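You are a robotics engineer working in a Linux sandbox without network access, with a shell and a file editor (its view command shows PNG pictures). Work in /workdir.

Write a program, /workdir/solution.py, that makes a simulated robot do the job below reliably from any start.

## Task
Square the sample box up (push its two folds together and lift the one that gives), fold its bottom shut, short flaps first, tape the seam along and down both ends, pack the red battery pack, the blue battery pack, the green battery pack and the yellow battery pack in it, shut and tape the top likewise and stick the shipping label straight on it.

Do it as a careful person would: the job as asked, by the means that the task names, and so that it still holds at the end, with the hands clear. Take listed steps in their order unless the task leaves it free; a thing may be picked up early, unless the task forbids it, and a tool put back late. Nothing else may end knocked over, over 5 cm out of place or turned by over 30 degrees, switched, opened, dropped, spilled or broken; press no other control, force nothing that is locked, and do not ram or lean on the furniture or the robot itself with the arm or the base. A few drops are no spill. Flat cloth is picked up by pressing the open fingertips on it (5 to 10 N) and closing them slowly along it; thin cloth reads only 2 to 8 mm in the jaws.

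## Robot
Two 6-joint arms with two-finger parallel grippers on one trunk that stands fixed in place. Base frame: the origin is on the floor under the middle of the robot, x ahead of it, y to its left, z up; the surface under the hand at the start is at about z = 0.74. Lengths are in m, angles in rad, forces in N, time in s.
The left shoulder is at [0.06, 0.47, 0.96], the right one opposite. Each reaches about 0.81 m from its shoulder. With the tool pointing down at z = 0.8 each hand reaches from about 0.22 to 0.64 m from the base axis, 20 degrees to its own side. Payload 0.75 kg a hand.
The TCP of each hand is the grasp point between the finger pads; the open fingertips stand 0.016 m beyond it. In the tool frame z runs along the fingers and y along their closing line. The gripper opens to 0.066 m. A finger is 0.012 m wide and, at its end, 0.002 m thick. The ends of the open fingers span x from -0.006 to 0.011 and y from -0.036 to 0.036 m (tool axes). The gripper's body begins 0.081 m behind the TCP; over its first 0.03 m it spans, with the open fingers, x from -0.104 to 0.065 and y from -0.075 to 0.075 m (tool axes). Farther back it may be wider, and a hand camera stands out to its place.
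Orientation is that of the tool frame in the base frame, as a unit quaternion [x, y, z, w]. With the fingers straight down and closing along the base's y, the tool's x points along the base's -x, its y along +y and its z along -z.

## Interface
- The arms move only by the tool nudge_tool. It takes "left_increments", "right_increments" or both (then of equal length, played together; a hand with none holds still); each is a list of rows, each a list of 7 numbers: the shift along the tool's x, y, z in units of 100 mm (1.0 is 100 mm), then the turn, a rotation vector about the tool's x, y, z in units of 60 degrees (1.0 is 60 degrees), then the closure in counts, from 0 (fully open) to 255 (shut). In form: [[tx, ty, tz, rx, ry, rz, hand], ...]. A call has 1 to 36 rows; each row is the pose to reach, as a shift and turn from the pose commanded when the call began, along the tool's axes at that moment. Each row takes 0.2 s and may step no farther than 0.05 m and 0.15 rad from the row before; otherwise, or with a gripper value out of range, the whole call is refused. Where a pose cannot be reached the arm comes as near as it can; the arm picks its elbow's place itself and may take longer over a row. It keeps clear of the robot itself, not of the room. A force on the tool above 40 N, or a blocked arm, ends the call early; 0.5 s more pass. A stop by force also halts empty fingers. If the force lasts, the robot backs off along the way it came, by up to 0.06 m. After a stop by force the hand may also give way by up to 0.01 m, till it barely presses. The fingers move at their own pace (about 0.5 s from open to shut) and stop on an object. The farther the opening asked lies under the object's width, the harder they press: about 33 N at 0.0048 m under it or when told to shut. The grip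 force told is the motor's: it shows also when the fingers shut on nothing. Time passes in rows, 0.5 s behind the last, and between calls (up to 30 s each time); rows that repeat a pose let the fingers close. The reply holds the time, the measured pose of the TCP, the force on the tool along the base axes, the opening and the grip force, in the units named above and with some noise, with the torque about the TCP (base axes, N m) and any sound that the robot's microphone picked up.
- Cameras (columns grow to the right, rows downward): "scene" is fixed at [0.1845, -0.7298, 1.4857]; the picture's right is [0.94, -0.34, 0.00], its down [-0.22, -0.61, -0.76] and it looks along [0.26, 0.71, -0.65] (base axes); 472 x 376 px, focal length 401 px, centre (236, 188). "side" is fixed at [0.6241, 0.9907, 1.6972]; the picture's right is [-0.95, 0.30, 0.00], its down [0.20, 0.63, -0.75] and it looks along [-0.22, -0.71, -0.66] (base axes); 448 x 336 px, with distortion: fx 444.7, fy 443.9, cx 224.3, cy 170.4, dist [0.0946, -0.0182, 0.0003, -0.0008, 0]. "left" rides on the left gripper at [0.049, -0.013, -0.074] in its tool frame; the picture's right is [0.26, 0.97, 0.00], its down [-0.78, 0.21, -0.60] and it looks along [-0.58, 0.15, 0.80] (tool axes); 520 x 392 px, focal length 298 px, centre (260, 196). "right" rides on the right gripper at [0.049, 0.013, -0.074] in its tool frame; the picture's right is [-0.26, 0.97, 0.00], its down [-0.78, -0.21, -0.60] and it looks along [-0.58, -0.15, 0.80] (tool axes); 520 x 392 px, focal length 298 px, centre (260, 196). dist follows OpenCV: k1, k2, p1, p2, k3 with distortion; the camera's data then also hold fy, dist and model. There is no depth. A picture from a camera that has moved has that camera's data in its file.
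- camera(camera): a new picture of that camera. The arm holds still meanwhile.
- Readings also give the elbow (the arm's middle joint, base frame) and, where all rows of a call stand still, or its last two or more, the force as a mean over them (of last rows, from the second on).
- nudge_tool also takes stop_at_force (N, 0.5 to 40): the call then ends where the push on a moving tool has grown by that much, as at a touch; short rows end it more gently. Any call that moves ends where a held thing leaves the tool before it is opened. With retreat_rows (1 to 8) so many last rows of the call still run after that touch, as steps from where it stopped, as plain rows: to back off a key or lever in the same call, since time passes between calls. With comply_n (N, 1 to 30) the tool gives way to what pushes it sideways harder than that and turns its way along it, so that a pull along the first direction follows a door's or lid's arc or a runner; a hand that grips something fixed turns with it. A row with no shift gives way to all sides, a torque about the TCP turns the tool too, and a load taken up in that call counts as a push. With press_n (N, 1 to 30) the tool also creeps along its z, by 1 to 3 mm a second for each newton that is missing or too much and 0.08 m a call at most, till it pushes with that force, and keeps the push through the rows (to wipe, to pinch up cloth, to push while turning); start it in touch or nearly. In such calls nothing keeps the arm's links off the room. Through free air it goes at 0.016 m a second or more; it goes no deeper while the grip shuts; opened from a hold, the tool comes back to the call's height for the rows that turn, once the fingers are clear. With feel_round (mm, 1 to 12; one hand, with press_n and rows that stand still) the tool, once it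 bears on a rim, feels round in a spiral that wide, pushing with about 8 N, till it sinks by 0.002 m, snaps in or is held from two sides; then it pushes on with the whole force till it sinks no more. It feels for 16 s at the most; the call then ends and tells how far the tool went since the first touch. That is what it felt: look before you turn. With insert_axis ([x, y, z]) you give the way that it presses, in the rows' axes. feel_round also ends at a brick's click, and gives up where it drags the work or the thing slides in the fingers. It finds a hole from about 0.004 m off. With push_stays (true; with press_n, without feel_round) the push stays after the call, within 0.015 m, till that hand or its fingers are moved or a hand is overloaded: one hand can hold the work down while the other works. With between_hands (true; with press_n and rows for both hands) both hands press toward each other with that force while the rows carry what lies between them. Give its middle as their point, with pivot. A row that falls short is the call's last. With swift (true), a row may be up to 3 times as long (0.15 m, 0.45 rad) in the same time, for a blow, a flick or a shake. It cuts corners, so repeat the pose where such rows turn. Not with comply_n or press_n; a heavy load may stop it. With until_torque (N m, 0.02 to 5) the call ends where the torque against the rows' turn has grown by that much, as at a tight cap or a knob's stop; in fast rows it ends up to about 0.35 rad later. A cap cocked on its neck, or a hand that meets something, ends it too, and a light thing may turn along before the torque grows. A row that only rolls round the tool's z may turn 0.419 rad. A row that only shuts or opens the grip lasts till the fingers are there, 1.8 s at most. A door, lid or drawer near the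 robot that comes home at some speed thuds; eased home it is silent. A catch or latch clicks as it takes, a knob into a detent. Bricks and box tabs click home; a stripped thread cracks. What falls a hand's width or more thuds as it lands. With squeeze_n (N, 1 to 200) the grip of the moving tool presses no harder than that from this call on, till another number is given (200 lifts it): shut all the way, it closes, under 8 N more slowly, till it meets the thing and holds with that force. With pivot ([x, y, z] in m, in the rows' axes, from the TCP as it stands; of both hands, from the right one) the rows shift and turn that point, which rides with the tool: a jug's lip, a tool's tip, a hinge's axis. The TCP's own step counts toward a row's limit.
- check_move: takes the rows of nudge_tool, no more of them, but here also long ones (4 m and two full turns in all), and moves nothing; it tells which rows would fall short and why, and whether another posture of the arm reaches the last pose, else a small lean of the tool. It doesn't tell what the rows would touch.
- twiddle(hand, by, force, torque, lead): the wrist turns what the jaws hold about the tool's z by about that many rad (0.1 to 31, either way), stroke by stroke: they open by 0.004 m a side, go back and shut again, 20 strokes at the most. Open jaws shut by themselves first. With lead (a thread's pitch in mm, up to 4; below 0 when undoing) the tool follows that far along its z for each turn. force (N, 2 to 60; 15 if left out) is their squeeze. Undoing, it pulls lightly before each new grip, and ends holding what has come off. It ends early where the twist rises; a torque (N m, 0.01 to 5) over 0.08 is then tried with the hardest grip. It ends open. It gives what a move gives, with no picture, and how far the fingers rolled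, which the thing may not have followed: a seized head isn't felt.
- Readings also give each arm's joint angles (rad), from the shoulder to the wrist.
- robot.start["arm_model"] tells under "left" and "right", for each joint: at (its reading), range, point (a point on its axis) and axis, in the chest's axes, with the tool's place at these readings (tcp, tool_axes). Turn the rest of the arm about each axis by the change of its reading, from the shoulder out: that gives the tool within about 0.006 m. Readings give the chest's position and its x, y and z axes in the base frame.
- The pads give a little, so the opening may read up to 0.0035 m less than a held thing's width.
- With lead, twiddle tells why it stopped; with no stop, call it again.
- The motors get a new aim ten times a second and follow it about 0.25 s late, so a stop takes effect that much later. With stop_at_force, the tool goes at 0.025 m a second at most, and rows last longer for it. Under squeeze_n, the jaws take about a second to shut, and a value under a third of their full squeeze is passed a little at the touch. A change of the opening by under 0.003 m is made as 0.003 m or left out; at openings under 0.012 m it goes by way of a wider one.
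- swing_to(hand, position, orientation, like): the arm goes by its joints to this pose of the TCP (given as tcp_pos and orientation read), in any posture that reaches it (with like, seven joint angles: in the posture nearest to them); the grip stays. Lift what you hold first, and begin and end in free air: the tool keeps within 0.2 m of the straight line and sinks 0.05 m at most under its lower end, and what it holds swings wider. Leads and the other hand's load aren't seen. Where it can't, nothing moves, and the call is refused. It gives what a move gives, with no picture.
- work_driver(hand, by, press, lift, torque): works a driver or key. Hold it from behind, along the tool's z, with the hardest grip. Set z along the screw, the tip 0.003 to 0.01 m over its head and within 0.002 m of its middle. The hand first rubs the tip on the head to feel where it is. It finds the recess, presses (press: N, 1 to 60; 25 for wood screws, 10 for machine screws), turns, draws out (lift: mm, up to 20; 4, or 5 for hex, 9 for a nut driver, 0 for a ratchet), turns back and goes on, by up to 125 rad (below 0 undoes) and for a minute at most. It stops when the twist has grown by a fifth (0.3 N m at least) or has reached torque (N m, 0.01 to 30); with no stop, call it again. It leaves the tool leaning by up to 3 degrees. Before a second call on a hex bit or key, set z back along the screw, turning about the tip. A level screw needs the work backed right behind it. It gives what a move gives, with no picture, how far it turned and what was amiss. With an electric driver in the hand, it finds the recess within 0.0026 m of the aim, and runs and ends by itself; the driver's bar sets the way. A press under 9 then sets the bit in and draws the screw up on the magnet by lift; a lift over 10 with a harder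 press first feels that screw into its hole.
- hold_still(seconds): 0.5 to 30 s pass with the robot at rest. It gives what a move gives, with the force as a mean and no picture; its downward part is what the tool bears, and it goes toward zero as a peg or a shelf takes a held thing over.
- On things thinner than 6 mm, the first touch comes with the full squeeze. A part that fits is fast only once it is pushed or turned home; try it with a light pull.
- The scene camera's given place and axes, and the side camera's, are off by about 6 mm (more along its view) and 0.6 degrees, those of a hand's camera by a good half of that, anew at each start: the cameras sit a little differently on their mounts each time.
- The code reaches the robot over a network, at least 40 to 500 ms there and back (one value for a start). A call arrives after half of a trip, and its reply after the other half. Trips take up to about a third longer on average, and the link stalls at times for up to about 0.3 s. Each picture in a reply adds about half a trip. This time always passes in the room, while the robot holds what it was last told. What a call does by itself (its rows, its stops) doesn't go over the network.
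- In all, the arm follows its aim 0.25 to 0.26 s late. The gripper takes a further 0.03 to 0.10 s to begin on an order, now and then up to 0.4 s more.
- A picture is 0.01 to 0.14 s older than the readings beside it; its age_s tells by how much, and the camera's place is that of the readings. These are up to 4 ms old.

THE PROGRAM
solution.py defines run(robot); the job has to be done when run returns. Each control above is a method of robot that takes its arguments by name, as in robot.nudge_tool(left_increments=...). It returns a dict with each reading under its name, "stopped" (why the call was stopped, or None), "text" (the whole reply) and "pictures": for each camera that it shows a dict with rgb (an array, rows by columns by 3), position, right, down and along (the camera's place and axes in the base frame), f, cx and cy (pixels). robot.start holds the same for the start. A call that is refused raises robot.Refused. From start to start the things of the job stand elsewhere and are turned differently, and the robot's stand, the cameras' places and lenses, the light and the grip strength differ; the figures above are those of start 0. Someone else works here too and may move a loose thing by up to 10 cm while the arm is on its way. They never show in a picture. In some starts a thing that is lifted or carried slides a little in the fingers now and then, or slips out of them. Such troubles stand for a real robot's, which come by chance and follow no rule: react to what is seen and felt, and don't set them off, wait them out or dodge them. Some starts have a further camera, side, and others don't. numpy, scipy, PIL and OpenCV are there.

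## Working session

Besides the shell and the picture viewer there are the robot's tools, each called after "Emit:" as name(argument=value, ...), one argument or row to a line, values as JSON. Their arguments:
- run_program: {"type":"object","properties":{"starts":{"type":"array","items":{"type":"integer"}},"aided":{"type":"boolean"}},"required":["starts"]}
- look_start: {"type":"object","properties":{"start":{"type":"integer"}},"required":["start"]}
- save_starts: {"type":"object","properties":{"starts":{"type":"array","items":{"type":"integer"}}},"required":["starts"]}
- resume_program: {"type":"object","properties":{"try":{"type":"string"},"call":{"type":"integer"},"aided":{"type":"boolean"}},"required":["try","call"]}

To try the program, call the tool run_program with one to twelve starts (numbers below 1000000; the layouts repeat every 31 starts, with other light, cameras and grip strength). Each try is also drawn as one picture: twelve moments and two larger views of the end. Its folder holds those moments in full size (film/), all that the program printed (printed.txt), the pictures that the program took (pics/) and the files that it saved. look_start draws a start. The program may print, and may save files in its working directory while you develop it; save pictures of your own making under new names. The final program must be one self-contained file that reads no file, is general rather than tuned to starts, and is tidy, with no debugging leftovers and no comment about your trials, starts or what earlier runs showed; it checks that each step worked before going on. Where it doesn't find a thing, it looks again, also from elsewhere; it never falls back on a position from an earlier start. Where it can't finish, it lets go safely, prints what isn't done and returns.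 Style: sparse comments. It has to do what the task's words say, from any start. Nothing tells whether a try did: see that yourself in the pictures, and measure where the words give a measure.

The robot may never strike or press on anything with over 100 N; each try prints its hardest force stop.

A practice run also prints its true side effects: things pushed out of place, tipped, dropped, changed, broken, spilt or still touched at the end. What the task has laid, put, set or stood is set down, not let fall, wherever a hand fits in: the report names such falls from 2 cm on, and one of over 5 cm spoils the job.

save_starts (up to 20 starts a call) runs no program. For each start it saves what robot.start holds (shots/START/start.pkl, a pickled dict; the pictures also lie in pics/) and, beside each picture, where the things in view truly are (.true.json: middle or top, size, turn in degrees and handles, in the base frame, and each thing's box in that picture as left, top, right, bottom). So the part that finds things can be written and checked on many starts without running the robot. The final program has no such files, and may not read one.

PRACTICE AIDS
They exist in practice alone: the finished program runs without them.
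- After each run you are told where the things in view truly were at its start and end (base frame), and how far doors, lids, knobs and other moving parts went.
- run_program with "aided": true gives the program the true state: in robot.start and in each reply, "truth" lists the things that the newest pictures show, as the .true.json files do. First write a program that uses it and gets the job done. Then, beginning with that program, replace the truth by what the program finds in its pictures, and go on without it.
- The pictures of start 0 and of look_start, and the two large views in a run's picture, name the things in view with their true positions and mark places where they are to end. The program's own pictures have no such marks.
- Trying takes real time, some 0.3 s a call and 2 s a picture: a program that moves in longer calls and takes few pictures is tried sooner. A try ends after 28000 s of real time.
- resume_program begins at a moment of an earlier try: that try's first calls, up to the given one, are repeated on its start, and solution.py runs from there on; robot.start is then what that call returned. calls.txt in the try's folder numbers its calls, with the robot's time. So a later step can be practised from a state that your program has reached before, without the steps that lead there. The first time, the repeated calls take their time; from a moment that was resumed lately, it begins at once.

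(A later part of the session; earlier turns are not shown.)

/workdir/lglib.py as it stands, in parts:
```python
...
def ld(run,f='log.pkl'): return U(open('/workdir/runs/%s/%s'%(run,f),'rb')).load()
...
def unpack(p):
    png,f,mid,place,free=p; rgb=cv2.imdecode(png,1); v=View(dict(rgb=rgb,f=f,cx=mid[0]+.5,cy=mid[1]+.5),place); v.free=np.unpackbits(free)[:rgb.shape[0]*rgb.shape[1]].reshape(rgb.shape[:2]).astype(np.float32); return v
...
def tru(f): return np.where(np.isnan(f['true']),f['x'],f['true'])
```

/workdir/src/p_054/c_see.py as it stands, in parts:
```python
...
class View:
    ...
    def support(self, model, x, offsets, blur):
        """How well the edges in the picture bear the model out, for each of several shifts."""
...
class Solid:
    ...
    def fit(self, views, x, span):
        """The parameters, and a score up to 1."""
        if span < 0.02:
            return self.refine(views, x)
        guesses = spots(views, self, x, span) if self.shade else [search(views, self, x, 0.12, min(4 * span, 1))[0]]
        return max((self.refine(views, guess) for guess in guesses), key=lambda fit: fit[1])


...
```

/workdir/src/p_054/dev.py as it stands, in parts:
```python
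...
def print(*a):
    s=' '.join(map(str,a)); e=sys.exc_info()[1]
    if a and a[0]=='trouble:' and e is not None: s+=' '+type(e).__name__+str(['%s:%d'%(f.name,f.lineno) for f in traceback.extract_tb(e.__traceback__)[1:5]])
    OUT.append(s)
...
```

Emit:
run_program(
  starts=[38,41,43,13,47,54,17,18,24,29],
  aided=true,
)

```text
start 38: the program ran to its end; ended at 1831 s after 908 calls; force stops 0; side effects: none; picture: runs/054_start38/film.png
truly, at the start (base frame, m): sample box middle [0.33, -0.153, 0.742], turned -81.0 degrees; battery pack middle [0.333, 0.025, 0.75], turned 17.0 degrees; sample box inside top [0.291, -0.16, 0.818], turned -81.0 degrees; battery pack middle [0.332, 0.121, 0.75], turned 7.0 degrees; battery pack middle [0.469, 0.024, 0.75], turned 8.0 degrees; battery pack middle [0.462, 0.119, 0.75], turned -9.0 degrees; shipping label middle [0.611, 0.031, 0.815], turned -70.0 degrees; sample box left wall middle [0.324, -0.119, 0.748], turned to 2.0 degrees (shut 90.0, open 0.0); sample box left top flap middle [0.403, -0.106, 0.748], turned to 0.0 degrees (shut 90.0, open 0.0); sample box left bottom flap middle [0.245, -0.131, 0.748], turned to 0.0 degrees (shut 90.0, open 0.0); sample box front top flap middle [0.413, -0.141, 0.742], turned to 0.0 degrees (shut 90.0, open 0.0); sample box front bottom flap middle [0.247, -0.166, 0.742], turned to 0.0 degrees (shut 90.0, open 0.0); sample box back wall middle [0.353, -0.302, 0.751], turned to 178.0 degrees (shut 90.0, open 0.0); sample box back top flap middle [0.436, -0.289, 0.751], turned to 0.0 degrees (shut 90.0, open 0.0); sample box back bottom flap middle [0.27, -0.315, 0.751], turned to 0.0 degrees (shut 90.0, open 0.0); sample box right wall middle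 [0.358, -0.337, 0.744], turned to 2.0 degrees (shut 90.0, open 0.0)
truly, at the end (base frame, m): sample box middle [0.365, -0.096, 0.787], turned -178.0 degrees; shipping label middle [0.385, -0.014, 0.835], turned -89.0 degrees; red tape gun middle [0.475, -0.501, 0.769], turned 20.0 degrees; sample box front top flap middle [0.364, -0.058, 0.833], turned to 90.3 degrees (shut 90.0, open 0.0); clipboard middle [0.5, 0.275, 0.746], turned -88.0 degrees
truly, parts that move: sample box left wall turns from 90 (shut) to 0 (open) degrees: 2 at the start, 2 to 135 on the way, 87.4 at the end; sample box left top flap turns from 90 (shut) to 0 (open) degrees: 0 at the start, 0 to 153.6 on the way, 92 at the end; sample box left bottom flap turns from 90 (shut) to 0 (open) degrees: 0 at the start, 0 to 153.5 on the way, 89.7 at the end; sample box front top flap turns from 90 (shut) to 0 (open) degrees: 0 at the start, -82.7 to 90.4 on the way, 90.3 at the end; sample box front bottom flap turns from 90 (shut) to 0 (open) degrees: 0 at the start, -1.2 to 90.3 on the way, 90 at the end; sample box back wall turns from 90 (shut) to 0 (open) degrees: 178 at the start, 45 to 178 on the way, 92.6 at the end; sample box back top flap turns from 90 (shut) to 0 (open) degrees: 0 at the start, -86.3 to 90.3 on the way, 90.2 at the end; sample box back bottom flap turns from 90 (shut) to 0 (open) degrees: 0 at the start, 0 to 90.3 on the way, 90 at the end
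['== 22 stick the label on [854] t=1720']
trouble: stopped in row 7 (right hand): the held thing left the tool; the commanded pose is now the measured one Trouble['set_down:1356', 'follow:348', 'play:316', 'call:330']
DONE t=1831

start 41: the program ran to its end; ended at 2973 s after 1310 calls; force stops 0; side effects: none; picture: runs/054_start41/film.png
truly, at the start (base frame, m): sample box middle [0.523, -0.269, 0.742], turned -112.0 degrees; battery pack middle [0.319, -0.06, 0.75], turned -1.0 degrees; sample box inside top [0.486, -0.254, 0.818], turned -112.0 degrees; battery pack middle [0.294, 0.108, 0.75], turned -94.0 degrees; battery pack middle [0.473, -0.075, 0.75], turned 0.0 degrees; battery pack middle [0.415, 0.043, 0.75], turned -175.0 degrees; shipping label middle [0.6, -0.054, 0.815], turned -77.0 degrees; sample box left bottom flap middle [0.462, -0.206, 0.748], turned to 0.0 degrees (shut 90.0, open 0.0); sample box front bottom flap middle [0.445, -0.238, 0.742], turned to 0.0 degrees (shut 90.0, open 0.0); sample box back bottom flap middle [0.389, -0.377, 0.751], turned to 0.0 degrees (shut 90.0, open 0.0); sample box left wall middle [0.536, -0.236, 0.748], turned to 2.0 degrees (shut 90.0, open 0.0); sample box right bottom flap middle [0.38, -0.411, 0.744], turned to -0.0 degrees (shut 90.0, open 0.0); sample box back wall middle [0.467, -0.408, 0.751], turned to 178.0 degrees (shut 90.0, open 0.0); sample box right wall middle [0.454, -0.441, 0.744], turned to 2.0 degrees (shut 90.0, open 0.0); sample box left top flap middle [0.61, -0.266, 0.748], turned to 0.0 degrees (shut 90.0, open 0.0); sample box front top flap middle [0.601, -0.3, 0.742], turned to 0.0 degrees (shut 90.0, open 0.0)
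truly, at the end (base frame, m): sample box middle [0.376, -0.069, 0.787], turned -180.0 degrees; shipping label middle [0.6, -0.054, 0.815], turned -77.0 degrees; sample box back top flap middle [0.368, 0.047, 0.833], turned to 90.3 degrees (shut 90.0, open 0.0); sample box back wall middle [0.368, 0.085, 0.787], turned to 92.5 degrees (shut 90.0, open 0.0)
truly, parts that move: sample box left bottom flap turns from 90 (shut) to 0 (open) degrees: 0 at the start, 0 to 153.2 on the way, 89.7 at the end; sample box front bottom flap turns from 90 (shut) to 0 (open) degrees: 0 at the start, -0.8 to 90.3 on the way, 90 at the end; sample box back bottom flap turns from 90 (shut) to 0 (open) degrees: 0 at the start, 0 to 90.3 on the way, 90 at the end; sample box left wall turns from 90 (shut) to 0 (open) degrees: 2 at the start, 2 to 135 on the way, 87.5 at the end; sample box right bottom flap turns from 90 (shut) to 0 (open) degrees: -0 at the start, -0 to 153.3 on the way, 89.7 at the end; sample box back wall turns from 90 (shut) to 0 (open) degrees: 178 at the start, 45 to 178 on the way, 92.5 at the end; sample box right wall turns from 90 (shut) to 0 (open) degrees: 2 at the start, 2 to 135 on the way, 87.5 at the end; sample box left top flap turns from 90 (shut) to 0 (open) degrees: 0 at the start, 0 to 150.8 on the way, 90 at the end
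['== 20 tape the top [888] t=1978']
trouble: the tape does not hold the seam and both ends Trouble['tape:2003']
trouble: the tape does not hold the seam and both ends Trouble['tape:2003']
trouble: the tape does not hold the seam and both ends Trouble['tape:2003']
FAILED Trouble('four attempts have failed') [('attempt', 1203)]

start 43: the program ran to its end; ended at 1895 s after 901 calls; force stops 0; side effects: none; picture: runs/054_start43/film.png
truly, at the start (base frame, m): sample box middle [0.408, -0.306, 0.742], turned -65.0 degrees; battery pack middle [0.335, -0.041, 0.75], turned 8.0 degrees; sample box inside top [0.372, -0.323, 0.818], turned -65.0 degrees; battery pack middle [0.331, 0.11, 0.75], turned 81.0 degrees; battery pack middle [0.506, -0.107, 0.75], turned -6.0 degrees; battery pack middle [0.514, -0.003, 0.75], turned -33.0 degrees; shipping label middle [0.631, -0.097, 0.815], turned -94.0 degrees; sample box left bottom flap middle [0.321, -0.308, 0.748], turned to 0.0 degrees (shut 90.0, open 0.0); sample box front bottom flap middle [0.332, -0.341, 0.742], turned to 0.0 degrees (shut 90.0, open 0.0); sample box left wall middle [0.394, -0.274, 0.748], turned to 2.0 degrees (shut 90.0, open 0.0); sample box back bottom flap middle [0.395, -0.478, 0.751], turned to 0.0 degrees (shut 90.0, open 0.0); sample box back wall middle [0.471, -0.442, 0.751], turned to 178.0 degrees (shut 90.0, open 0.0); sample box left top flap middle [0.466, -0.241, 0.748], turned to 0.0 degrees (shut 90.0, open 0.0); sample box front top flap middle [0.484, -0.271, 0.742], turned to 0.0 degrees (shut 90.0, open 0.0); sample box right bottom flap middle [0.413, -0.508, 0.744], turned to -0.0 degrees (shut 90.0, open 0.0); sample box right wall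 middle [0.486, -0.475, 0.744], turned to 2.0 degrees (shut 90.0, open 0.0)
truly, at the end (base frame, m): sample box middle [0.373, -0.097, 0.787], turned -178.0 degrees; shipping label middle [0.391, -0.013, 0.835], turned -87.0 degrees; sample box front top flap middle [0.372, -0.059, 0.833], turned to 90.1 degrees (shut 90.0, open 0.0)
truly, parts that move: sample box left bottom flap turns from 90 (shut) to 0 (open) degrees: 0 at the start, 0 to 153.9 on the way, 89.7 at the end; sample box front bottom flap turns from 90 (shut) to 0 (open) degrees: 0 at the start, -0.5 to 90.3 on the way, 90 at the end; sample box left wall turns from 90 (shut) to 0 (open) degrees: 2 at the start, 2 to 135 on the way, 87.5 at the end; sample box back bottom flap turns from 90 (shut) to 0 (open) degrees: 0 at the start, 0 to 90.3 on the way, 90 at the end; sample box back wall turns from 90 (shut) to 0 (open) degrees: 178 at the start, 45 to 178 on the way, 92.5 at the end; sample box left top flap turns from 90 (shut) to 0 (open) degrees: 0 at the start, 0 to 150.9 on the way, 90.9 at the end; sample box front top flap turns from 90 (shut) to 0 (open) degrees: 0 at the start, -85.4 to 90.3 on the way, 90.1 at the end; sample box right bottom flap turns from 90 (shut) to 0 (open) degrees: -0 at the start, -0 to 153.7 on the way, 89.7 at the end
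['== 22 stick the label on [847] t=1778']
DONE t=1895

start 13: the program ran to its end; ended at 1913 s after 839 calls; force stops 0; side effects: none; picture: runs/054_start13/film.png
truly, at the start (base frame, m): sample box middle [0.396, -0.294, 0.742], turned -105.0 degrees; battery pack middle [0.336, -0.096, 0.75], turned 14.0 degrees; sample box inside top [0.357, -0.284, 0.818], turned -105.0 degrees; battery pack middle [0.308, 0.028, 0.75], turned 114.0 degrees; battery pack middle [0.484, -0.093, 0.75], turned -7.0 degrees; battery pack middle [0.474, 0.034, 0.75], turned -6.0 degrees; shipping label middle [0.601, -0.091, 0.815], turned -99.0 degrees; sample box back wall middle [0.357, -0.439, 0.751], turned to 178.0 degrees (shut 90.0, open 0.0); sample box back top flap middle [0.439, -0.46, 0.751], turned to 0.0 degrees (shut 90.0, open 0.0); sample box front top flap middle [0.477, -0.315, 0.742], turned to 0.0 degrees (shut 90.0, open 0.0); sample box left wall middle [0.404, -0.26, 0.748], turned to 2.0 degrees (shut 90.0, open 0.0); sample box right wall middle [0.348, -0.473, 0.744], turned to 2.0 degrees (shut 90.0, open 0.0); sample box left top flap middle [0.482, -0.28, 0.748], turned to 0.0 degrees (shut 90.0, open 0.0); sample box right top flap middle [0.426, -0.493, 0.744], turned to -0.0 degrees (shut 90.0, open 0.0); sample box back bottom flap middle [0.276, -0.417, 0.751], turned to 0.0 degrees (shut 90.0, open 0.0); sample box front bottom flap middle [0.314, -0.273, 0.742], turned to 0.0 degrees (shut 90.0, open 0.0)
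truly, at the end (base frame, m): sample box middle [0.375, -0.09, 0.787], turned -179.0 degrees; shipping label middle [0.397, -0.011, 0.835], turned -89.0 degrees; sample box front top flap middle [0.374, -0.052, 0.833], turned to 90.2 degrees (shut 90.0, open 0.0)
truly, parts that move: sample box back wall turns from 90 (shut) to 0 (open) degrees: 178 at the start, 45 to 178 on the way, 92.6 at the end; sample box back top flap turns from 90 (shut) to 0 (open) degrees: 0 at the start, -85.4 to 90.3 on the way, 90.2 at the end; sample box front top flap turns from 90 (shut) to 0 (open) degrees: 0 at the start, -81.5 to 90.3 on the way, 90.2 at the end; sample box left wall turns from 90 (shut) to 0 (open) degrees: 2 at the start, 2 to 135 on the way, 87.4 at the end; sample box right wall turns from 90 (shut) to 0 (open) degrees: 2 at the start, 2 to 135 on the way, 87.4 at the end; sample box left top flap turns from 90 (shut) to 0 (open) degrees: 0 at the start, 0 to 151 on the way, 91.1 at the end; sample box right top flap turns from 90 (shut) to 0 (open) degrees: -0 at the start, -0 to 151.1 on the way, 90.2 at the end; sample box back bottom flap turns from 90 (shut) to 0 (open) degrees: 0 at the start, 0 to 90.3 on the way, 90 at the end
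['== 22 stick the label on [783] t=1788']
DONE t=1912

start 47: the program ran to its end; ended at 860 s after 377 calls; force stops 0; side effects: none; picture: runs/054_start47/film.png
truly, at the start (base frame, m): sample box middle [0.544, -0.188, 0.742], turned -87.0 degrees; battery pack middle [0.333, 0.008, 0.75], turned 3.0 degrees; sample box inside top [0.505, -0.19, 0.818], turned -87.0 degrees; battery pack middle [0.302, -0.135, 0.75], turned -64.0 degrees; battery pack middle [0.467, 0.024, 0.75], turned 4.0 degrees; battery pack middle [0.473, 0.109, 0.75], turned 8.0 degrees; shipping label middle [0.59, 0.066, 0.815], turned -90.0 degrees; sample box left bottom flap middle [0.463, -0.157, 0.748], turned to 0.0 degrees (shut 90.0, open 0.0); sample box front bottom flap middle [0.461, -0.193, 0.742], turned to 0.0 degrees (shut 90.0, open 0.0); clipboard middle [0.5, 0.275, 0.746], turned -88.0 degrees; sample box left wall middle [0.542, -0.152, 0.748], turned to 2.0 degrees (shut 90.0, open 0.0); sample box back bottom flap middle [0.47, -0.342, 0.751], turned to 0.0 degrees (shut 90.0, open 0.0); label feeder middle [0.616, 0.066, 0.777], turned -90.0 degrees; sample box right bottom flap middle [0.476, -0.377, 0.744], turned to -0.0 degrees (shut 90.0, open 0.0); sample box back wall middle [0.553, -0.337, 0.751], turned to 178.0 degrees (shut 90.0, open 0.0); sample box left top flap middle [0.622, -0.148, 0.748], turned to 0.0 degrees (shut 90.0, open 0.0)
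truly, at the end (base frame, m): sample box middle [0.389, -0.112, 0.742], turned -92.0 degrees; battery pack middle [0.301, 0.307, 0.77], turned 30.0 degrees; battery pack middle [0.299, 0.309, 0.75], turned -150.0 degrees; battery pack middle [0.319, 0.197, 0.77], turned 89.0 degrees; battery pack middle [0.318, 0.196, 0.75], turned 90.0 degrees; shipping label middle [0.59, 0.066, 0.815], turned -90.0 degrees; sample box right bottom flap middle [0.304, -0.22, 0.819], turned to -0.0 degrees (shut 90.0, open 0.0); sample box right wall middle [0.384, -0.223, 0.819], turned to 90.5 degrees (shut 90.0, open 0.0); sample box back bottom flap middle [0.305, -0.107, 0.895], turned to 0.4 degrees (shut 90.0, open 0.0); sample box back wall middle [0.389, -0.11, 0.895], turned to 89.5 degrees (shut 90.0, open 0.0); sample box right top flap middle [0.464, -0.226, 0.819], turned to -0.0 degrees (shut 90.0, open 0.0); sample box back top flap middle [0.473, -0.114, 0.895], turned to 0.0 degrees (shut 90.0, open 0.0); clipboard middle [0.5, 0.275, 0.746], turned -88.0 degrees; red tape gun middle [0.505, -0.523, 0.769], turned 0.0 degrees
truly, parts that move: sample box left bottom flap turns from 90 (shut) to 0 (open) degrees: 0 at the start, 0 to 0 on the way, 0 at the end; sample box front bottom flap turns from 90 (shut) to 0 (open) degrees: 0 at the start, 0 to 0.1 on the way, 0.1 at the end; sample box left wall turns from 90 (shut) to 0 (open) degrees: 2 at the start, 2 to 135 on the way, 90.5 at the end; sample box back bottom flap turns from 90 (shut) to 0 (open) degrees: 0 at the start, 0 to 0.5 on the way, 0.4 at the end; sample box right bottom flap turns from 90 (shut) to 0 (open) degrees: -0 at the start, -0.1 to -0 on the way, -0 at the end; sample box back wall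 turns from 90 (shut) to 0 (open) degrees: 178 at the start, 45 to 178 on the way, 89.5 at the end; sample box left top flap turns from 90 (shut) to 0 (open) degrees: 0 at the start, 0 to 0 on the way, 0 at the end; sample box front top flap turns from 90 (shut) to 0 (open) degrees: 0 at the start, 0 to 0.2 on the way, 0.1 at the end
['== 4 square the box up [312] t=645']
trouble: the left hand cannot get to its work Trouble['square:1604', 'bend_box:1631', 'both:1577', 'choices:1571']
trouble: the left hand cannot get to its work Trouble['square:1604', 'bend_box:1631', 'both:1577', 'choices:1571']
trouble: the left hand cannot get to its work Trouble['square:1604', 'bend_box:1631', 'both:1577', 'choices:1571']
FAILED Trouble('four attempts have failed') [('attempt', 1203)]

start 54: the program ran to its end; ended at 2038 s after 967 calls; force stops 0; side effects: none; picture: runs/054_start54/film.png
truly, at the start (base frame, m): sample box middle [0.412, -0.223, 0.742], turned -85.0 degrees; battery pack middle [0.336, -0.042, 0.75], turned 148.0 degrees; sample box inside top [0.373, -0.226, 0.818], turned -85.0 degrees; battery pack middle [0.325, 0.076, 0.75], turned 17.0 degrees; battery pack middle [0.47, -0.025, 0.75], turned 85.0 degrees; battery pack middle [0.49, 0.087, 0.75], turned -6.0 degrees; shipping label middle [0.575, -0.09, 0.815], turned -68.0 degrees; sample box left bottom flap middle [0.33, -0.195, 0.748], turned to 0.0 degrees (shut 90.0, open 0.0); sample box front bottom flap middle [0.329, -0.23, 0.742], turned to 0.0 degrees (shut 90.0, open 0.0); sample box left wall middle [0.409, -0.188, 0.748], turned to 2.0 degrees (shut 90.0, open 0.0); sample box back bottom flap middle [0.342, -0.38, 0.751], turned to 0.0 degrees (shut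 90.0, open 0.0); clipboard middle [0.5, 0.225, 0.746], turned -88.0 degrees; sample box left top flap middle [0.489, -0.181, 0.748], turned to 0.0 degrees (shut 90.0, open 0.0); sample box back wall middle [0.426, -0.372, 0.751], turned to 178.0 degrees (shut 90.0, open 0.0); sample box front top flap middle [0.496, -0.215, 0.742], turned to 0.0 degrees (shut 90.0, open 0.0); sample box right wall middle [0.429, -0.407, 0.744], turned to 2.0 degrees (shut 90.0, open 0.0)
truly, at the end (base frame, m): sample box middle [0.369, -0.08, 0.787], turned 180.0 degrees; shipping label middle [0.391, -0.021, 0.835], turned -89.0 degrees; red tape gun middle [0.459, -0.577, 0.769], turned 17.0 degrees; sample box front top flap middle [0.369, -0.042, 0.833], turned to 90.3 degrees (shut 90.0, open 0.0); clipboard middle [0.5, 0.225, 0.746], turned -88.0 degrees; sample box back top flap middle [0.362, 0.035, 0.833], turned to 90.2 degrees (shut 90.0, open 0.0)
truly, parts that move: sample box left bottom flap turns from 90 (shut) to 0 (open) degrees: 0 at the start, 0 to 153.7 on the way, 89.7 at the end; sample box front bottom flap turns from 90 (shut) to 0 (open) degrees: 0 at the start, -0.4 to 90.3 on the way, 90 at the end; sample box left wall turns from 90 (shut) to 0 (open) degrees: 2 at the start, 2 to 135 on the way, 87.4 at the end; sample box back bottom flap turns from 90 (shut) to 0 (open) degrees: 0 at the start, 0 to 90.3 on the way, 90 at the end; sample box left top flap turns from 90 (shut) to 0 (open) degrees: 0 at the start, 0 to 151.3 on the way, 91.3 at the end; sample box back wall turns from 90 (shut) to 0 (open) degrees: 178 at the start, 45 to 178 on the way, 92.6 at the end; sample box front top flap turns from 90 (shut) to 0 (open) degrees: 0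 at the start, -83 to 90.4 on the way, 90.3 at the end; sample box right wall turns from 90 (shut) to 0 (open) degrees: 2 at the start, 2 to 135 on the way, 87.4 at the end
['== 22 stick the label on [914] t=1925']
trouble: stopped in row 5 (right hand): the held thing left the tool; the commanded pose is now the measured one Trouble['set_down:1356', 'follow:348', 'play:316', 'call:330']
trouble: stopped in row 30 (right hand): the held thing left the tool; the commanded pose is now the measured one Trouble['tape:2000', 'lay_strip:2072', 'return_gun:1967', 'go:434']
DONE t=2038

start 17: the program ran to its end; ended at 1188 s after 589 calls; force stops 0; side effects: none; picture: runs/054_start17/film.png
truly, at the start (base frame, m): sample box middle [0.409, -0.066, 0.742], turned -87.0 degrees; battery pack middle [0.412, 0.116, 0.75], turned -28.0 degrees; sample box inside top [0.37, -0.068, 0.818], turned -87.0 degrees; battery pack middle [0.297, 0.239, 0.75], turned -73.0 degrees; battery pack middle [0.619, -0.056, 0.75], turned 66.0 degrees; battery pack middle [0.525, 0.123, 0.75], turned 87.0 degrees; shipping label middle [0.634, 0.095, 0.815], turned -88.0 degrees; sample box back bottom flap middle [0.333, -0.22, 0.751], turned to 0.0 degrees (shut 90.0, open 0.0); sample box front bottom flap middle [0.325, -0.07, 0.742], turned to 0.0 degrees (shut 90.0, open 0.0); sample box left bottom flap middle [0.328, -0.035, 0.748], turned to 0.0 degrees (shut 90.0, open 0.0); sample box back wall middle [0.416, -0.216, 0.751], turned to 178.0 degrees (shut 90.0, open 0.0); sample box right bottom flap middle [0.338, -0.255, 0.744], turned to -0.0 degrees (shut 90.0, open 0.0); sample box left wall middle [0.407, -0.031, 0.748], turned to 2.0 degrees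 (shut 90.0, open 0.0); clipboard middle [0.5, 0.325, 0.746], turned -88.0 degrees; sample box right wall middle [0.418, -0.251, 0.744], turned to 2.0 degrees (shut 90.0, open 0.0); sample box left top flap middle [0.487, -0.027, 0.748], turned to 0.0 degrees (shut 90.0, open 0.0)
truly, at the end (base frame, m): sample box middle [0.36, -0.127, 0.861], turned -1.0 degrees; battery pack middle [0.514, 0.196, 0.75], turned 0.0 degrees; battery pack middle [0.297, 0.239, 0.75], turned -73.0 degrees; battery pack middle [0.574, -0.227, 0.75], turned 90.0 degrees; battery pack middle [0.309, 0.357, 0.75], turned -2.0 degrees; shipping label middle [0.634, 0.095, 0.815], turned -88.0 degrees; sample box front bottom flap middle [0.36, -0.099, 0.933], turned to 46.8 degrees (shut 90.0, open 0.0); sample box left bottom flap middle [0.291, -0.05, 0.903], turned to 90.3 degrees (shut 90.0, open 0.0); sample box right bottom flap middle [0.439, -0.05, 0.903], turned to 90.9 degrees (shut 90.0, open 0.0); sample box left wall middle [0.253, -0.047, 0.861], turned to 87.4 degrees (shut 90.0, open 0.0); sample box back bottom flap middle [0.369, -0.001, 0.933], turned to 47.7 degrees (shut 90.0, open 0.0); sample box front top flap middle [0.36, -0.126, 0.778], turned to 1.5 degrees (shut 90.0, open 0.0); clipboard middle [0.5, 0.325, 0.746], turned -88.0 degrees; sample box back wall middle [0.37, 0.027, 0.861], turned to 92.6 degrees (shut 90.0, open 0.0); sample box right wall middle [0.477, -0.053, 0.861], turned to 87.4 degrees (shut 90.0, open 0.0)
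truly, parts that move: sample box back bottom flap turns from 90 (shut) to 0 (open) degrees: 0 at the start, 0 to 90.3 on the way, 47.7 at the end; sample box front bottom flap turns from 90 (shut) to 0 (open) degrees: 0 at the start, -1.3 to 90.3 on the way, 46.8 at the end; sample box left bottom flap turns from 90 (shut) to 0 (open) degrees: 0 at the start, 0 to 152.9 on the way, 90.3 at the end; sample box back wall turns from 90 (shut) to 0 (open) degrees: 178 at the start, 45 to 178 on the way, 92.6 at the end; sample box right bottom flap turns from 90 (shut) to 0 (open) degrees: -0 at the start, -0 to 153.6 on the way, 90.9 at the end; sample box left wall turns from 90 (shut) to 0 (open) degrees: 2 at the start, 2 to 135 on the way, 87.4 at the end; sample box right wall turns from 90 (shut) to 0 (open) degrees: 2 at the start, 2 to 135 on the way, 87.4 at the end; sample box left top flap turns from 90 (shut) to 0 (open) degrees: 0 at the start, 0 to 0 on the way, 0 at the end
['== 9 tape the bottom [302] t=594']
trouble: the gun is not to be seen Trouble['tape:2000', 'lay_strip:2030', 'take_gun:1925', 'find_gun:1881']
trouble: the gun is not to be seen Trouble['tape:2000', 'lay_strip:2030', 'take_gun:1925', 'find_gun:1881']
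trouble: the gun is not to be seen Trouble['tape:2000', 'lay_strip:2030', 'take_gun:1925', 'find_gun:1881']
FAILED Trouble('four attempts have failed') [('attempt', 1203)]

start 18: the program ran to its end; ended at 2086 s after 891 calls; force stops 0; side effects: none; picture: runs/054_start18/film.png
truly, at the start (base frame, m): sample box middle [0.393, -0.201, 0.742], turned -59.0 degrees; battery pack middle [0.338, 0.024, 0.75], turned -135.0 degrees; sample box inside top [0.359, -0.222, 0.818], turned -59.0 degrees; battery pack middle [0.311, 0.188, 0.75], turned 0.0 degrees; battery pack middle [0.607, -0.145, 0.75], turned -97.0 degrees; battery pack middle [0.476, 0.1, 0.75], turned -1.0 degrees; shipping label middle [0.598, 0.052, 0.815], turned -103.0 degrees; sample box left bottom flap middle [0.306, -0.212, 0.748], turned to 0.0 degrees (shut 90.0, open 0.0); sample box left wall middle [0.375, -0.171, 0.748], turned to 2.0 degrees (shut 90.0, open 0.0); sample box front bottom flap middle [0.321, -0.245, 0.742], turned to 0.0 degrees (shut 90.0, open 0.0); sample box left top flap middle [0.444, -0.13, 0.748], turned to 0.0 degrees (shut 90.0, open 0.0); sample box front top flap middle [0.465, -0.158, 0.742], turned to 0.0 degrees (shut 90.0, open 0.0); sample box back bottom flap middle [0.398, -0.373, 0.751], turned to 0.0 degrees (shut 90.0, open 0.0); sample box back wall middle [0.47, -0.33, 0.751], turned to 178.0 degrees (shut 90.0, open 0.0); sample box back top flap middle [0.542, -0.287, 0.751], turned to 0.0 degrees (shut 90.0, open 0.0); clipboard middle [0.5, 0.275, 0.746], turned -88.0 degrees
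truly, at the end (base frame, m): sample box middle [0.369, -0.106, 0.787], turned -179.0 degrees; shipping label middle [0.383, 0.003, 0.835], turned -88.0 degrees; sample box front top flap middle [0.368, -0.068, 0.833], turned to 90.3 degrees (shut 90.0, open 0.0); red tape gun middle [0.485, -0.527, 0.769], turned 5.0 degrees; clipboard middle [0.5, 0.275, 0.746], turned -88.0 degrees
truly, parts that move: sample box left bottom flap turns from 90 (shut) to 0 (open) degrees: 0 at the start, 0 to 153.6 on the way, 89.7 at the end; sample box left wall turns from 90 (shut) to 0 (open) degrees: 2 at the start, 2 to 135 on the way, 87.5 at the end; sample box front bottom flap turns from 90 (shut) to 0 (open) degrees: 0 at the start, 0 to 90.3 on the way, 90 at the end; sample box left top flap turns from 90 (shut) to 0 (open) degrees: 0 at the start, 0 to 153.9 on the way, 92.9 at the end; sample box front top flap turns from 90 (shut) to 0 (open) degrees: 0 at the start, -83.2 to 90.4 on the way, 90.3 at the end; sample box back bottom flap turns from 90 (shut) to 0 (open) degrees: 0 at the start, 0 to 90.3 on the way, 90 at the end; sample box back wall turns from 90 (shut) to 0 (open) degrees: 178 at the start, 45 to 178 on the way, 92.5 at the end; sample box back top flap turns from 90 (shut) to 0 (open) degrees: 0 at the start, -85.1 to 90.4 on the way, 90.3 at the end
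['== 22 stick the label on [832] t=1951']
trouble: it found no way there; nothing moved Trouble['tape:2000', 'lay_strip:2072', 'return_gun:1967', 'go:441']
DONE t=2086

start 24: the program ran to its end; ended at 1882 s after 837 calls; force stops 0; side effects: none; picture: runs/054_start24/film.png
truly, at the start (base frame, m): sample box middle [0.427, -0.09, 0.742], turned -67.0 degrees; battery pack middle [0.304, 0.099, 0.75], turned 2.0 degrees; sample box inside top [0.391, -0.106, 0.818], turned -67.0 degrees; battery pack middle [0.343, 0.187, 0.75], turned -8.0 degrees; battery pack middle [0.472, 0.143, 0.75], turned -3.0 degrees; battery pack middle [0.493, 0.233, 0.75], turned -15.0 degrees; shipping label middle [0.615, 0.181, 0.815], turned -85.0 degrees; sample box left bottom flap middle [0.34, -0.089, 0.748], turned to 0.0 degrees (shut 90.0, open 0.0); sample box front bottom flap middle [0.35, -0.123, 0.742], turned to 0.0 degrees (shut 90.0, open 0.0); sample box left wall middle [0.414, -0.058, 0.748], turned to 2.0 degrees (shut 90.0, open 0.0); clipboard middle [0.5, 0.375, 0.746], turned -88.0 degrees; label feeder middle [0.641, 0.183, 0.777], turned -85.0 degrees; sample box left top flap middle [0.487, -0.027, 0.748], turned to 0.0 degrees (shut 90.0, open 0.0); sample box front top flap middle [0.505, -0.057, 0.742], turned to 0.0 degrees (shut 90.0, open 0.0); sample box back bottom flap middle [0.409, -0.261, 0.751], turned to 0.0 degrees (shut 90.0, open 0.0); sample box back wall middle [0.486, -0.228, 0.751], turned to 178.0 degrees (shut 90.0, open 0.0)
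truly, at the end (base frame, m): sample box middle [0.37, -0.089, 0.787], turned 179.0 degrees; shipping label middle [0.39, 0.017, 0.835], turned -91.0 degrees; red tape gun middle [0.476, -0.48, 0.769], turned 9.0 degrees; clipboard middle [0.5, 0.375, 0.746], turned -88.0 degrees; sample box front top flap middle [0.37, -0.051, 0.833], turned to 90.2 degrees (shut 90.0, open 0.0); spare tape roll middle [0.36, -0.635, 0.764], turned 90.0 degrees
truly, parts that move: sample box left bottom flap turns from 90 (shut) to 0 (open) degrees: 0 at the start, 0 to 152.2 on the way, 89.7 at the end; sample box front bottom flap turns from 90 (shut) to 0 (open) degrees: 0 at the start, -0.6 to 90.3 on the way, 90 at the end; sample box left wall turns from 90 (shut) to 0 (open) degrees: 2 at the start, 2 to 135 on the way, 87.5 at the end; sample box left top flap turns from 90 (shut) to 0 (open) degrees: 0 at the start, 0 to 152.3 on the way, 90.6 at the end; sample box front top flap turns from 90 (shut) to 0 (open) degrees: 0 at the start, -78.1 to 90.3 on the way, 90.2 at the end; sample box back bottom flap turns from 90 (shut) to 0 (open) degrees: 0 at the start, 0 to 90.3 on the way, 90 at the end; sample box back wall turns from 90 (shut) to 0 (open) degrees: 178 at the start, 45 to 178 on the way, 92.5 at the end; sample box back top flap turns from 90 (shut) to 0 (open) degrees: 0 at the start, -81.3 to 90.3 on the way, 90.3 at the end
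['== 22 stick the label on [786] t=1761']
trouble: stopped in row 3 (left hand): the held thing left the tool; the commanded pose is now the measured one Trouble['set_down:1356', 'follow:348', 'play:316', 'call:330']
DONE t=1882

start 29: the program ran to its end; ended at 2091 s after 944 calls; force stops 0; side effects: none; picture: runs/054_start29/film.png
truly, at the start (base frame, m): sample box middle [0.405, -0.115, 0.742], turned -90.0 degrees; battery pack middle [0.394, 0.072, 0.75], turned 158.0 degrees; sample box inside top [0.365, -0.115, 0.818], turned -90.0 degrees; battery pack middle [0.33, 0.17, 0.75], turned -3.0 degrees; battery pack middle [0.595, -0.026, 0.75], turned 79.0 degrees; battery pack middle [0.475, 0.175, 0.75], turned 4.0 degrees; shipping label middle [0.61, 0.12, 0.815], turned -90.0 degrees; sample box left bottom flap middle [0.325, -0.08, 0.748], turned to 0.0 degrees (shut 90.0, open 0.0); sample box front bottom flap middle [0.321, -0.115, 0.742], turned to 0.0 degrees (shut 90.0, open 0.0); sample box left wall middle [0.405, -0.08, 0.748], turned to 2.0 degrees (shut 90.0, open 0.0); sample box back bottom flap middle [0.321, -0.265, 0.751], turned to 0.0 degrees (shut 90.0, open 0.0); sample box back wall middle [0.405, -0.265, 0.751], turned to 178.0 degrees (shut 90.0, open 0.0); sample box right bottom flap middle [0.325, -0.3, 0.744], turned to -0.0 degrees (shut 90.0, open 0.0); sample box left top flap middle [0.485, -0.08, 0.748], turned to 0.0 degrees (shut 90.0, open 0.0); sample box front top flap middle [0.489, -0.115, 0.742], turned to 0.0 degrees (shut 90.0, open 0.0); sample box right wall middle [0.405, -0.3, 0.744], turned to 2.0 degrees (shut 90.0, open 0.0)
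truly, at the end (base frame, m): sample box middle [0.359, -0.103, 0.787], turned -179.0 degrees; shipping label middle [0.376, 0.005, 0.835], turned -89.0 degrees; red tape gun middle [0.461, -0.494, 0.769], turned 3.0 degrees; sample box front top flap middle [0.358, -0.064, 0.833], turned to 90.2 degrees (shut 90.0, open 0.0); clipboard middle [0.5, 0.325, 0.746], turned -88.0 degrees
truly, parts that move: sample box left bottom flap turns from 90 (shut) to 0 (open) degrees: 0 at the start, 0 to 153.6 on the way, 89.7 at the end; sample box front bottom flap turns from 90 (shut) to 0 (open) degrees: 0 at the start, -1.6 to 90.3 on the way, 90 at the end; sample box left wall turns from 90 (shut) to 0 (open) degrees: 2 at the start, 2 to 135 on the way, 87.4 at the end; sample box back bottom flap turns from 90 (shut) to 0 (open) degrees: 0 at the start, 0 to 90.4 on the way, 90 at the end; sample box back wall turns from 90 (shut) to 0 (open) degrees: 178 at the start, 45 to 178 on the way, 92.6 at the end; sample box right bottom flap turns from 90 (shut) to 0 (open) degrees: -0 at the start, -0 to 153.4 on the way, 89.7 at the end; sample box left top flap turns from 90 (shut) to 0 (open) degrees: 0 at the start, 0 to 150.5 on the way, 90 at the end; sample box front top flap turns from 90 (shut) to 0 (open) degrees: 0 at the start, -83.6 to 90.3 on the way, 90.2 at the end
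['== 22 stick the label on [889] t=1971']
DONE t=2091
```

```bash
cd /workdir; cat > tr.sh <<'E'
for r in "$@"; do for d in runs/$r*/; do echo "### $d"; awk '/^== /{s=$2" "$3" "$4} /trouble|heard|stopped|False|looks=[023]|out of reach/{print s": "$0}' $d/out.txt | grep -v "heard: snap$" | cut -c1-170 | head -${N:-12}; done; done
E
sh tr.sh 054
```

```text
### runs/054_start13/
11 turn the:   [446] near box False share 0.15 moved -0.1 -0.3 -0.4 -0.0
### runs/054_start17/
9 tape the:    [323] ['tape:2000', 'lay_strip:2035'] heard: thud | stopped in row 34 (right hand): the held thing left the tool; the commanded pose is now the measured on
9 tape the: trouble: stopped in row 34 (right hand): the held thing left the tool; the commanded pose is now the measured one Trouble['tape:2000', 'lay_strip:2035', 'go:4
9 tape the:   [410] gun k=None looks=2 share 0.10 at 445.6 -324.5 5.2 0.0 | err -212.3 -124.1 -86.2 -5.0
9 tape the: trouble: the gun is not to be seen Trouble['tape:2000', 'lay_strip:2030', 'take_gun:1925', 'find_gun:1881']
9 tape the:   [497] gun k=None looks=2 share 0.07 at 445.6 -324.5 5.2 0.0 | err -212.3 -124.1 -86.2 -5.0
9 tape the: trouble: the gun is not to be seen Trouble['tape:2000', 'lay_strip:2030', 'take_gun:1925', 'find_gun:1881']
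9 tape the:   [584] gun k=None looks=2 share 0.08 at 445.6 -324.5 5.2 0.0 | err -212.3 -124.1 -86.2 -5.0
9 tape the: trouble: the gun is not to be seen Trouble['tape:2000', 'lay_strip:2030', 'take_gun:1925', 'find_gun:1881']
### runs/054_start18/
5 stand the:   [287] near box False share 0.09 moved 2.5 -5.1 -1.2 0.2
9 tape the:    [445] ['tape:2000', 'lay_strip:2072'] right hand out of reach, approached as far as the arm can: row 26 (row 26: the arm can't take that pose from this pos
9 tape the: trouble: it found no way there; nothing moved Trouble['tape:2000', 'lay_strip:2072', 'return_gun:1967', 'go:441']
11 turn the:   [496] near box False share 0.16 moved -0.4 -0.5 -0.1 -0.1
### runs/054_start24/
5 stand the:    [242] ['stand_up:1732', 'tip_box:1703'] left hand out of reach, approached as far as the arm can: row 12 (row 12: the arm can't take that pose from this p
11 turn the:    [434] ['turn_over:1744', 'tip_box:1703'] right hand out of reach, approached as far as the arm can: row 21 (row 21: the arm can't take that pose from this
16 pack the:    [580] ['pack:1455', 'carry:1366'] stopped in row 3 (left hand): the held thing left the tool; the commanded pose is now the measured one
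16 pack the: trouble: stopped in row 3 (left hand): the held thing left the tool; the commanded pose is now the measured one Trouble['set_down:1356', 'follow:348', 'play:
20 tape the:    [756] ['tape:2000', 'lay_strip:2069'] heard: snap, rip
### runs/054_start29/
3 fetch the:    [199] ['tidy:1426', 'set_aside:1414'] right hand out of reach, approached as far as the arm can: row 20 (row 20: the arm can't take that pose from this po
3 fetch the:   [293] green k=0 looks=2 share 0.65 at 602.2 -25.0 80.1 -0.3 | err 0.1 -0.2 -0.5 -0.3
5 stand the:   [354] near box False share 0.38 moved 2.1 -5.8 -0.8 0.1
20 tape the:    [859] ['tape:2000', 'lay_strip:2069'] heard: snap, rip
### runs/054_start38/
1 clear the:   [180] near red False share 0.06 moved -0.2 -0.7 -0.3 0.0
1 clear the:    [202] ['tidy:1426', 'set_aside:1405'] stopped in row 7 (right hand): the held thing left the tool; the commanded pose is now the measured one
1 clear the: trouble: stopped in row 7 (right hand): the held thing left the tool; the commanded pose is now the measured one Trouble['set_down:1356', 'follow:348', 'play
11 turn the:   [506] near box False share 0.19 moved -0.2 -0.4 0.3 0.1
### runs/054_start41/
1 clear the:   [87] near yellow False share 0.12 moved 0.1 0.8 -0.3 -0.0
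1 clear the: trouble: the yellow pack is not in the fingers Trouble['set_down:1355']
1 clear the: trouble: the yellow pack is not in the fingers Trouble['set_down:1355']
1 clear the: trouble: the yellow pack is not in the fingers Trouble['set_down:1355']
1 clear the: trouble: the yellow pack is not in the fingers Trouble['set_down:1355']
20 tape the: trouble: the tape does not hold the seam and both ends Trouble['tape:2003']
20 tape the: trouble: the tape does not hold the seam and both ends Trouble['tape:2003']
20 tape the: trouble: the tape does not hold the seam and both ends Trouble['tape:2003']
20 tape the: trouble: the tape does not hold the seam and both ends Trouble['tape:2003']
### runs/054_start43/
2 bring the:   [228] box k=0 looks=2 share 0.55 at 387.6 -333.3 -75.0 0.1 87.9 0.0 -0.0 0.0 -0.1 | err 0.3 0.0 0.3 0.1 -0.1 0.0 -0.1 0.0 -0.1
20 tape the:    [817] ['tape:2000', 'lay_strip:2069'] heard: snap, rip
### runs/054_start47/
4 square the: trouble: the left hand cannot get to its work Trouble['square:1604', 'bend_box:1631', 'both:1577', 'choices:1571']
4 square the: trouble: the left hand cannot get to its work Trouble['square:1604', 'bend_box:1631', 'both:1577', 'choices:1571']
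4 square the: trouble: the left hand cannot get to its work Trouble['square:1604', 'bend_box:1631', 'both:1577', 'choices:1571']
4 square the: trouble: the left hand cannot get to its work Trouble['square:1604', 'bend_box:1631', 'both:1577', 'choices:1571']
### runs/054_start54/
1 clear the:    [187] ['tidy:1426', 'set_aside:1405'] stopped in row 5 (right hand): the held thing left the tool; the commanded pose is now the measured one
1 clear the: trouble: stopped in row 5 (right hand): the held thing left the tool; the commanded pose is now the measured one Trouble['set_down:1356', 'follow:348', 'play
20 tape the:    [784] ['tape:2000', 'lay_strip:2069'] heard: snap, rip
20 tape the:    [788] ['tape:2000', 'lay_strip:2072'] stopped in row 30 (right hand): the held thing left the tool; the commanded pose is now the measured one
20 tape the: trouble: stopped in row 30 (right hand): the held thing left the tool; the commanded pose is now the measured one Trouble['tape:2000', 'lay_strip:2072', 'ret
21 put the:   [900] gun k=0 looks=2 share 0.66 at 278.6 -330.2 75.5 -0.2 | err -0.9 -0.5 0.0 -0.2
```

```bash
cd /workdir; awk '/^== 2 /,0' runs/054_start47/out.txt | cut -c1-160 | head -30; awk '/^== 8 /,0' runs/054_start17/out.txt | cut -c1-160 | head -12; head -5 runs/054_start17/out.txt | cut -c1-150
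```

```text
== 2 bring the box to its place [202] t=420
  [209] box k=0 looks=1 share 0.48 at 554.4 -255.4 -86.2 1.1 87.8 0.1 -0.0 0.0 -0.1 | err -0.7 0.7 -0.3 1.1 -0.1 0.1 -0.0 0.0 -0.1
  [219] near box True share 0.27 moved -1.5 -0.6 0.4 -0.1
  [229] box k=0 looks=1 share 0.58 at 477.7 -227.8 -95.8 1.7 87.7 0.1 0.0 0.0 -0.1 | err -1.2 1.1 -0.3 1.7 -0.2 -0.4 -0.1 0.1 -0.1
  [239] near box True share 0.36 moved 3.7 -0.5 0.2 -0.1
  [249] box k=0 looks=1 share 0.49 at 414.8 -200.8 -105.0 0.3 87.8 0.1 0.0 0.0 -0.1 | err -0.9 -1.1 -0.2 0.3 -0.2 -0.4 -0.1 0.0 -0.1
  [260] near box True share 0.39 moved 2.0 2.2 0.0 -0.0
  [270] box k=0 looks=1 share 0.41 at 397.0 -188.8 -106.0 -0.2 87.8 0.1 0.0 0.0 -0.1 | err -0.9 -0.0 -0.5 -0.3 -0.1 -0.3 -0.1 0.0 -0.1
  [280] near box True share 0.40 moved 0.9 2.2 0.4 -0.1
  [290] box k=0 looks=1 share 0.43 at 390.7 -201.4 -98.8 0.5 87.8 0.1 0.0 0.0 -0.1 | err -1.0 -1.0 -0.1 0.5 -0.1 -0.3 -0.1 0.0 -0.1
  [300] near box True share 0.37 moved 1.4 1.6 -0.7 -0.0
  [310] box k=0 looks=1 share 0.44 at 381.1 -184.1 -92.9 -0.3 87.9 0.1 0.0 0.0 -0.1 | err -1.1 -0.2 -0.3 -0.4 -0.1 -0.3 -0.1 0.0 -0.1
== 3 fetch the far packs [311] t=645
== 4 square the box up [312] t=645
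  [316] near box True share 0.39 moved 1.1 0.2 0.5 -0.1
  [342] box k=1 looks=1 share 0.49 at 391.7 -123.3 -92.0 2.6 -13.2 -1.2 -2.9 1.2 -3.9 | err -1.7 -16.8 -0.1 2.4 -12.5 -1.6 -3.0 1.2 -3.9
trouble: the left hand cannot get to its work Trouble['square:1604', 'bend_box:1631', 'both:1577', 'choices:1571']
  [352] box k=0 looks=1 share 0.41 at 391.9 -123.7 -91.9 2.9 -13.4 -1.3 -2.5 1.5 12.9 | err -1.6 -17.2 -0.0 2.7 -12.7 -1.7 -2.6 1.5 12.9
trouble: the left hand cannot get to its work Trouble['square:1604', 'bend_box:1631', 'both:1577', 'choices:1571']
  [362] box k=0 looks=1 share 0.40 at 391.8 -124.2 -91.9 2.6 -13.7 -1.9 -1.8 2.3 9.6 | err -1.7 -17.7 0.0 2.5 -12.9 -2.3 -1.9 2.3 9.6
trouble: the left hand cannot get to its work Trouble['square:1604', 'bend_box:1631', 'both:1577', 'choices:1571']
  [372] box k=0 looks=1 share 0.39 at 392.0 -124.6 -91.8 3.0 -14.1 -2.0 -3.9 2.2 11.1 | err -1.4 -18.2 0.1 2.8 -13.3 -2.4 -4.0 2.2 11.1
trouble: the left hand cannot get to its work Trouble['square:1604', 'bend_box:1631', 'both:1577', 'choices:1571']
FAILED Trouble('four attempts have failed') [('attempt', 1203)]
== 8 fold the long bottom flaps [285] t=558
  [289] near box True share 0.45 moved 0.0 -0.7 0.3 -0.1
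  [301] box k=0 looks=1 share 0.59 at 365.8 -42.8 -0.6 0.3 2.3 50.5 48.0 94.3 87.0 | err -0.1 -0.5 -0.1 -0.5 0.2 2.7 0.7 3.4 -3.3
== 9 tape the bottom [302] t=594
  [306] gun k=0 looks=1 share 0.79 at 513.7 -473.6 5.2 -0.1 | err 1.0 -0.2 -0.2 -0.1
  [315] near gun True share 0.86 moved -0.7 -0.2 -0.1 0.0
   [323] ['tape:2000', 'lay_strip:2035'] heard: thud | stopped in row 34 (right hand): the held thing left the tool; the commanded pose is now the measured one
trouble: stopped in row 34 (right hand): the held thing left the tool; the commanded pose is now the measured one Trouble['tape:2000', 'lay_strip:2035', 'go:434
  [336] box k=0 looks=1 share 0.60 at 365.8 -42.5 -0.6 0.6 2.3 51.1 45.3 94.3 87.0 | err -0.0 -0.3 -0.1 -0.2 0.2 3.3 -2.0 3.4 -3.3
  [410] gun k=None looks=2 share 0.10 at 445.6 -324.5 5.2 0.0 | err -212.3 -124.1 -86.2 -5.0
trouble: the gun is not to be seen Trouble['tape:2000', 'lay_strip:2030', 'take_gun:1925', 'find_gun:1881']
  [420] box k=0 looks=1 share 0.56 at 365.8 -42.9 -0.6 0.0 2.4 50.7 45.2 94.3 86.3 | err -0.0 -0.6 -0.1 -0.7 0.2 2.9 -2.1 3.4 -4.0
== 0 find the things [0] t=0
  gauge [-2.4  3.9  0. ] 0.38
  box share 0.53 at 411.3 -138.0 -86.8 0.5 | err 0.1 -0.9 0.0 0.5
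  gun share 0.72 at 513.0 -473.8 4.9 0.1 | err 0.2 -0.4 -0.5 0.1
  label share 0.67 at 629.4 99.1 2.7 0.6 | err -1.6 -1.3 0.3 0.4
```

```bash
cd /workdir; cat fv.py; S=1 python3 fv.py 054_start47 342 054_start47 352 054_start41 87 2>&1 | head
```

```text
exec(open('lglib.py').read())
if __name__=='__main__' and sys.argv[0]=='fv.py':
    ims=[]
    for run,n in zip(sys.argv[1::2],sys.argv[2::2]):
        f=getf(run,int(n)); ims+=overlay(f,[f['x']]+([tru(f)] if f['true'] is not None else []),float(os.environ.get('S',1.3)))
    grid(ims,2)
```

View /workdir/v/a.png

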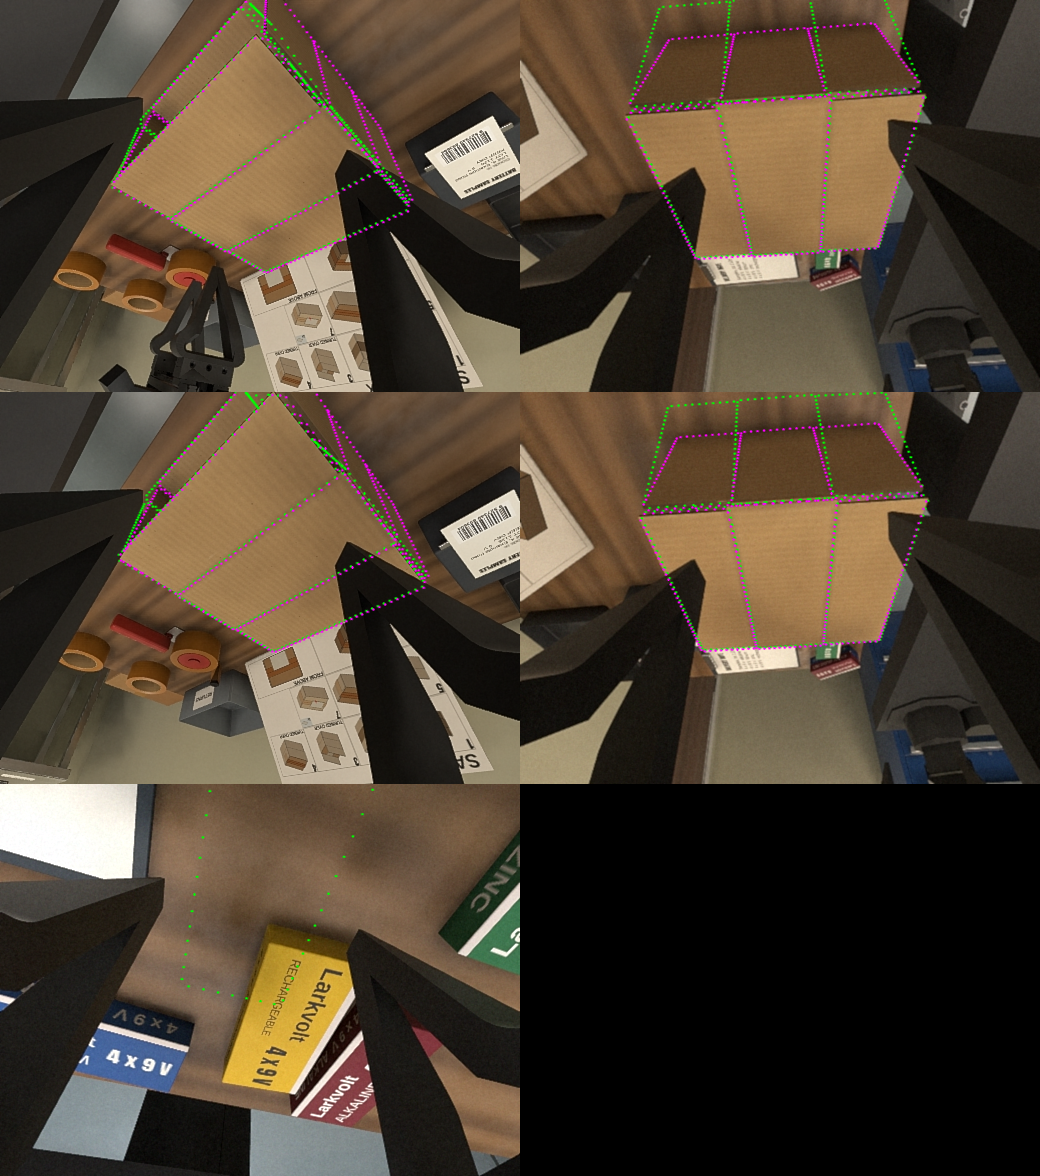

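```bash
cd /workdir; cat > t52.py <<'E'
exec(open('lglib.py').read())
for run in sys.argv[1:]:
    L,F=ld(run)
    for f in F:
        if f['name']=='box' and f['k'] not in('near',None) and len(f['guesses'])>5:
            V=[unpack(p) for p in f['views'][0]]; out=[]
            for m,g in f['guesses'][:4]:
                x,s=m.fit(V,g*(np.arange(9)!=3),0.01); sup=sum(v.support(m,x,np.zeros((1,3)),3)[0] for v in V)
                out.append('%d>%.1f d%.0f s%.2f u%.0f'%(np.degrees(g[4]),np.degrees(x[4]),1000*np.linalg.norm((x-g)[:2]),s,sup))
            print(run[4:],f['n'],'true %.1f'%np.degrees(tru(f)[4]),' | '.join(out))
E
python3 t52.py $(cd runs; ls -d 054_* 053_* 052_*) 2>&1 | cut -c1-170
```

```text
start0 186 true -1.2 0>-1.4 d5 s0.48 u208 | -9>4.7 d9 s0.34 u139 | 9>-1.3 d7 s0.48 u208 | 20>16.3 d6 s0.21 u11
start11 222 true -0.7 0>-0.8 d10 s0.46 u203 | -9>4.0 d12 s0.33 u115 | 9>2.8 d11 s0.29 u140 | 20>16.1 d10 s0.27 u34
Traceback (most recent call last):
  File "/workdir/t52.py", line 3, in <module>
    L,F=ld(run)
        ~~^^^^^
  File "<string>", line 4, in ld
FileNotFoundError: [Errno 2] No such file or directory: '/workdir/runs/052_start13/log.pkl'
```

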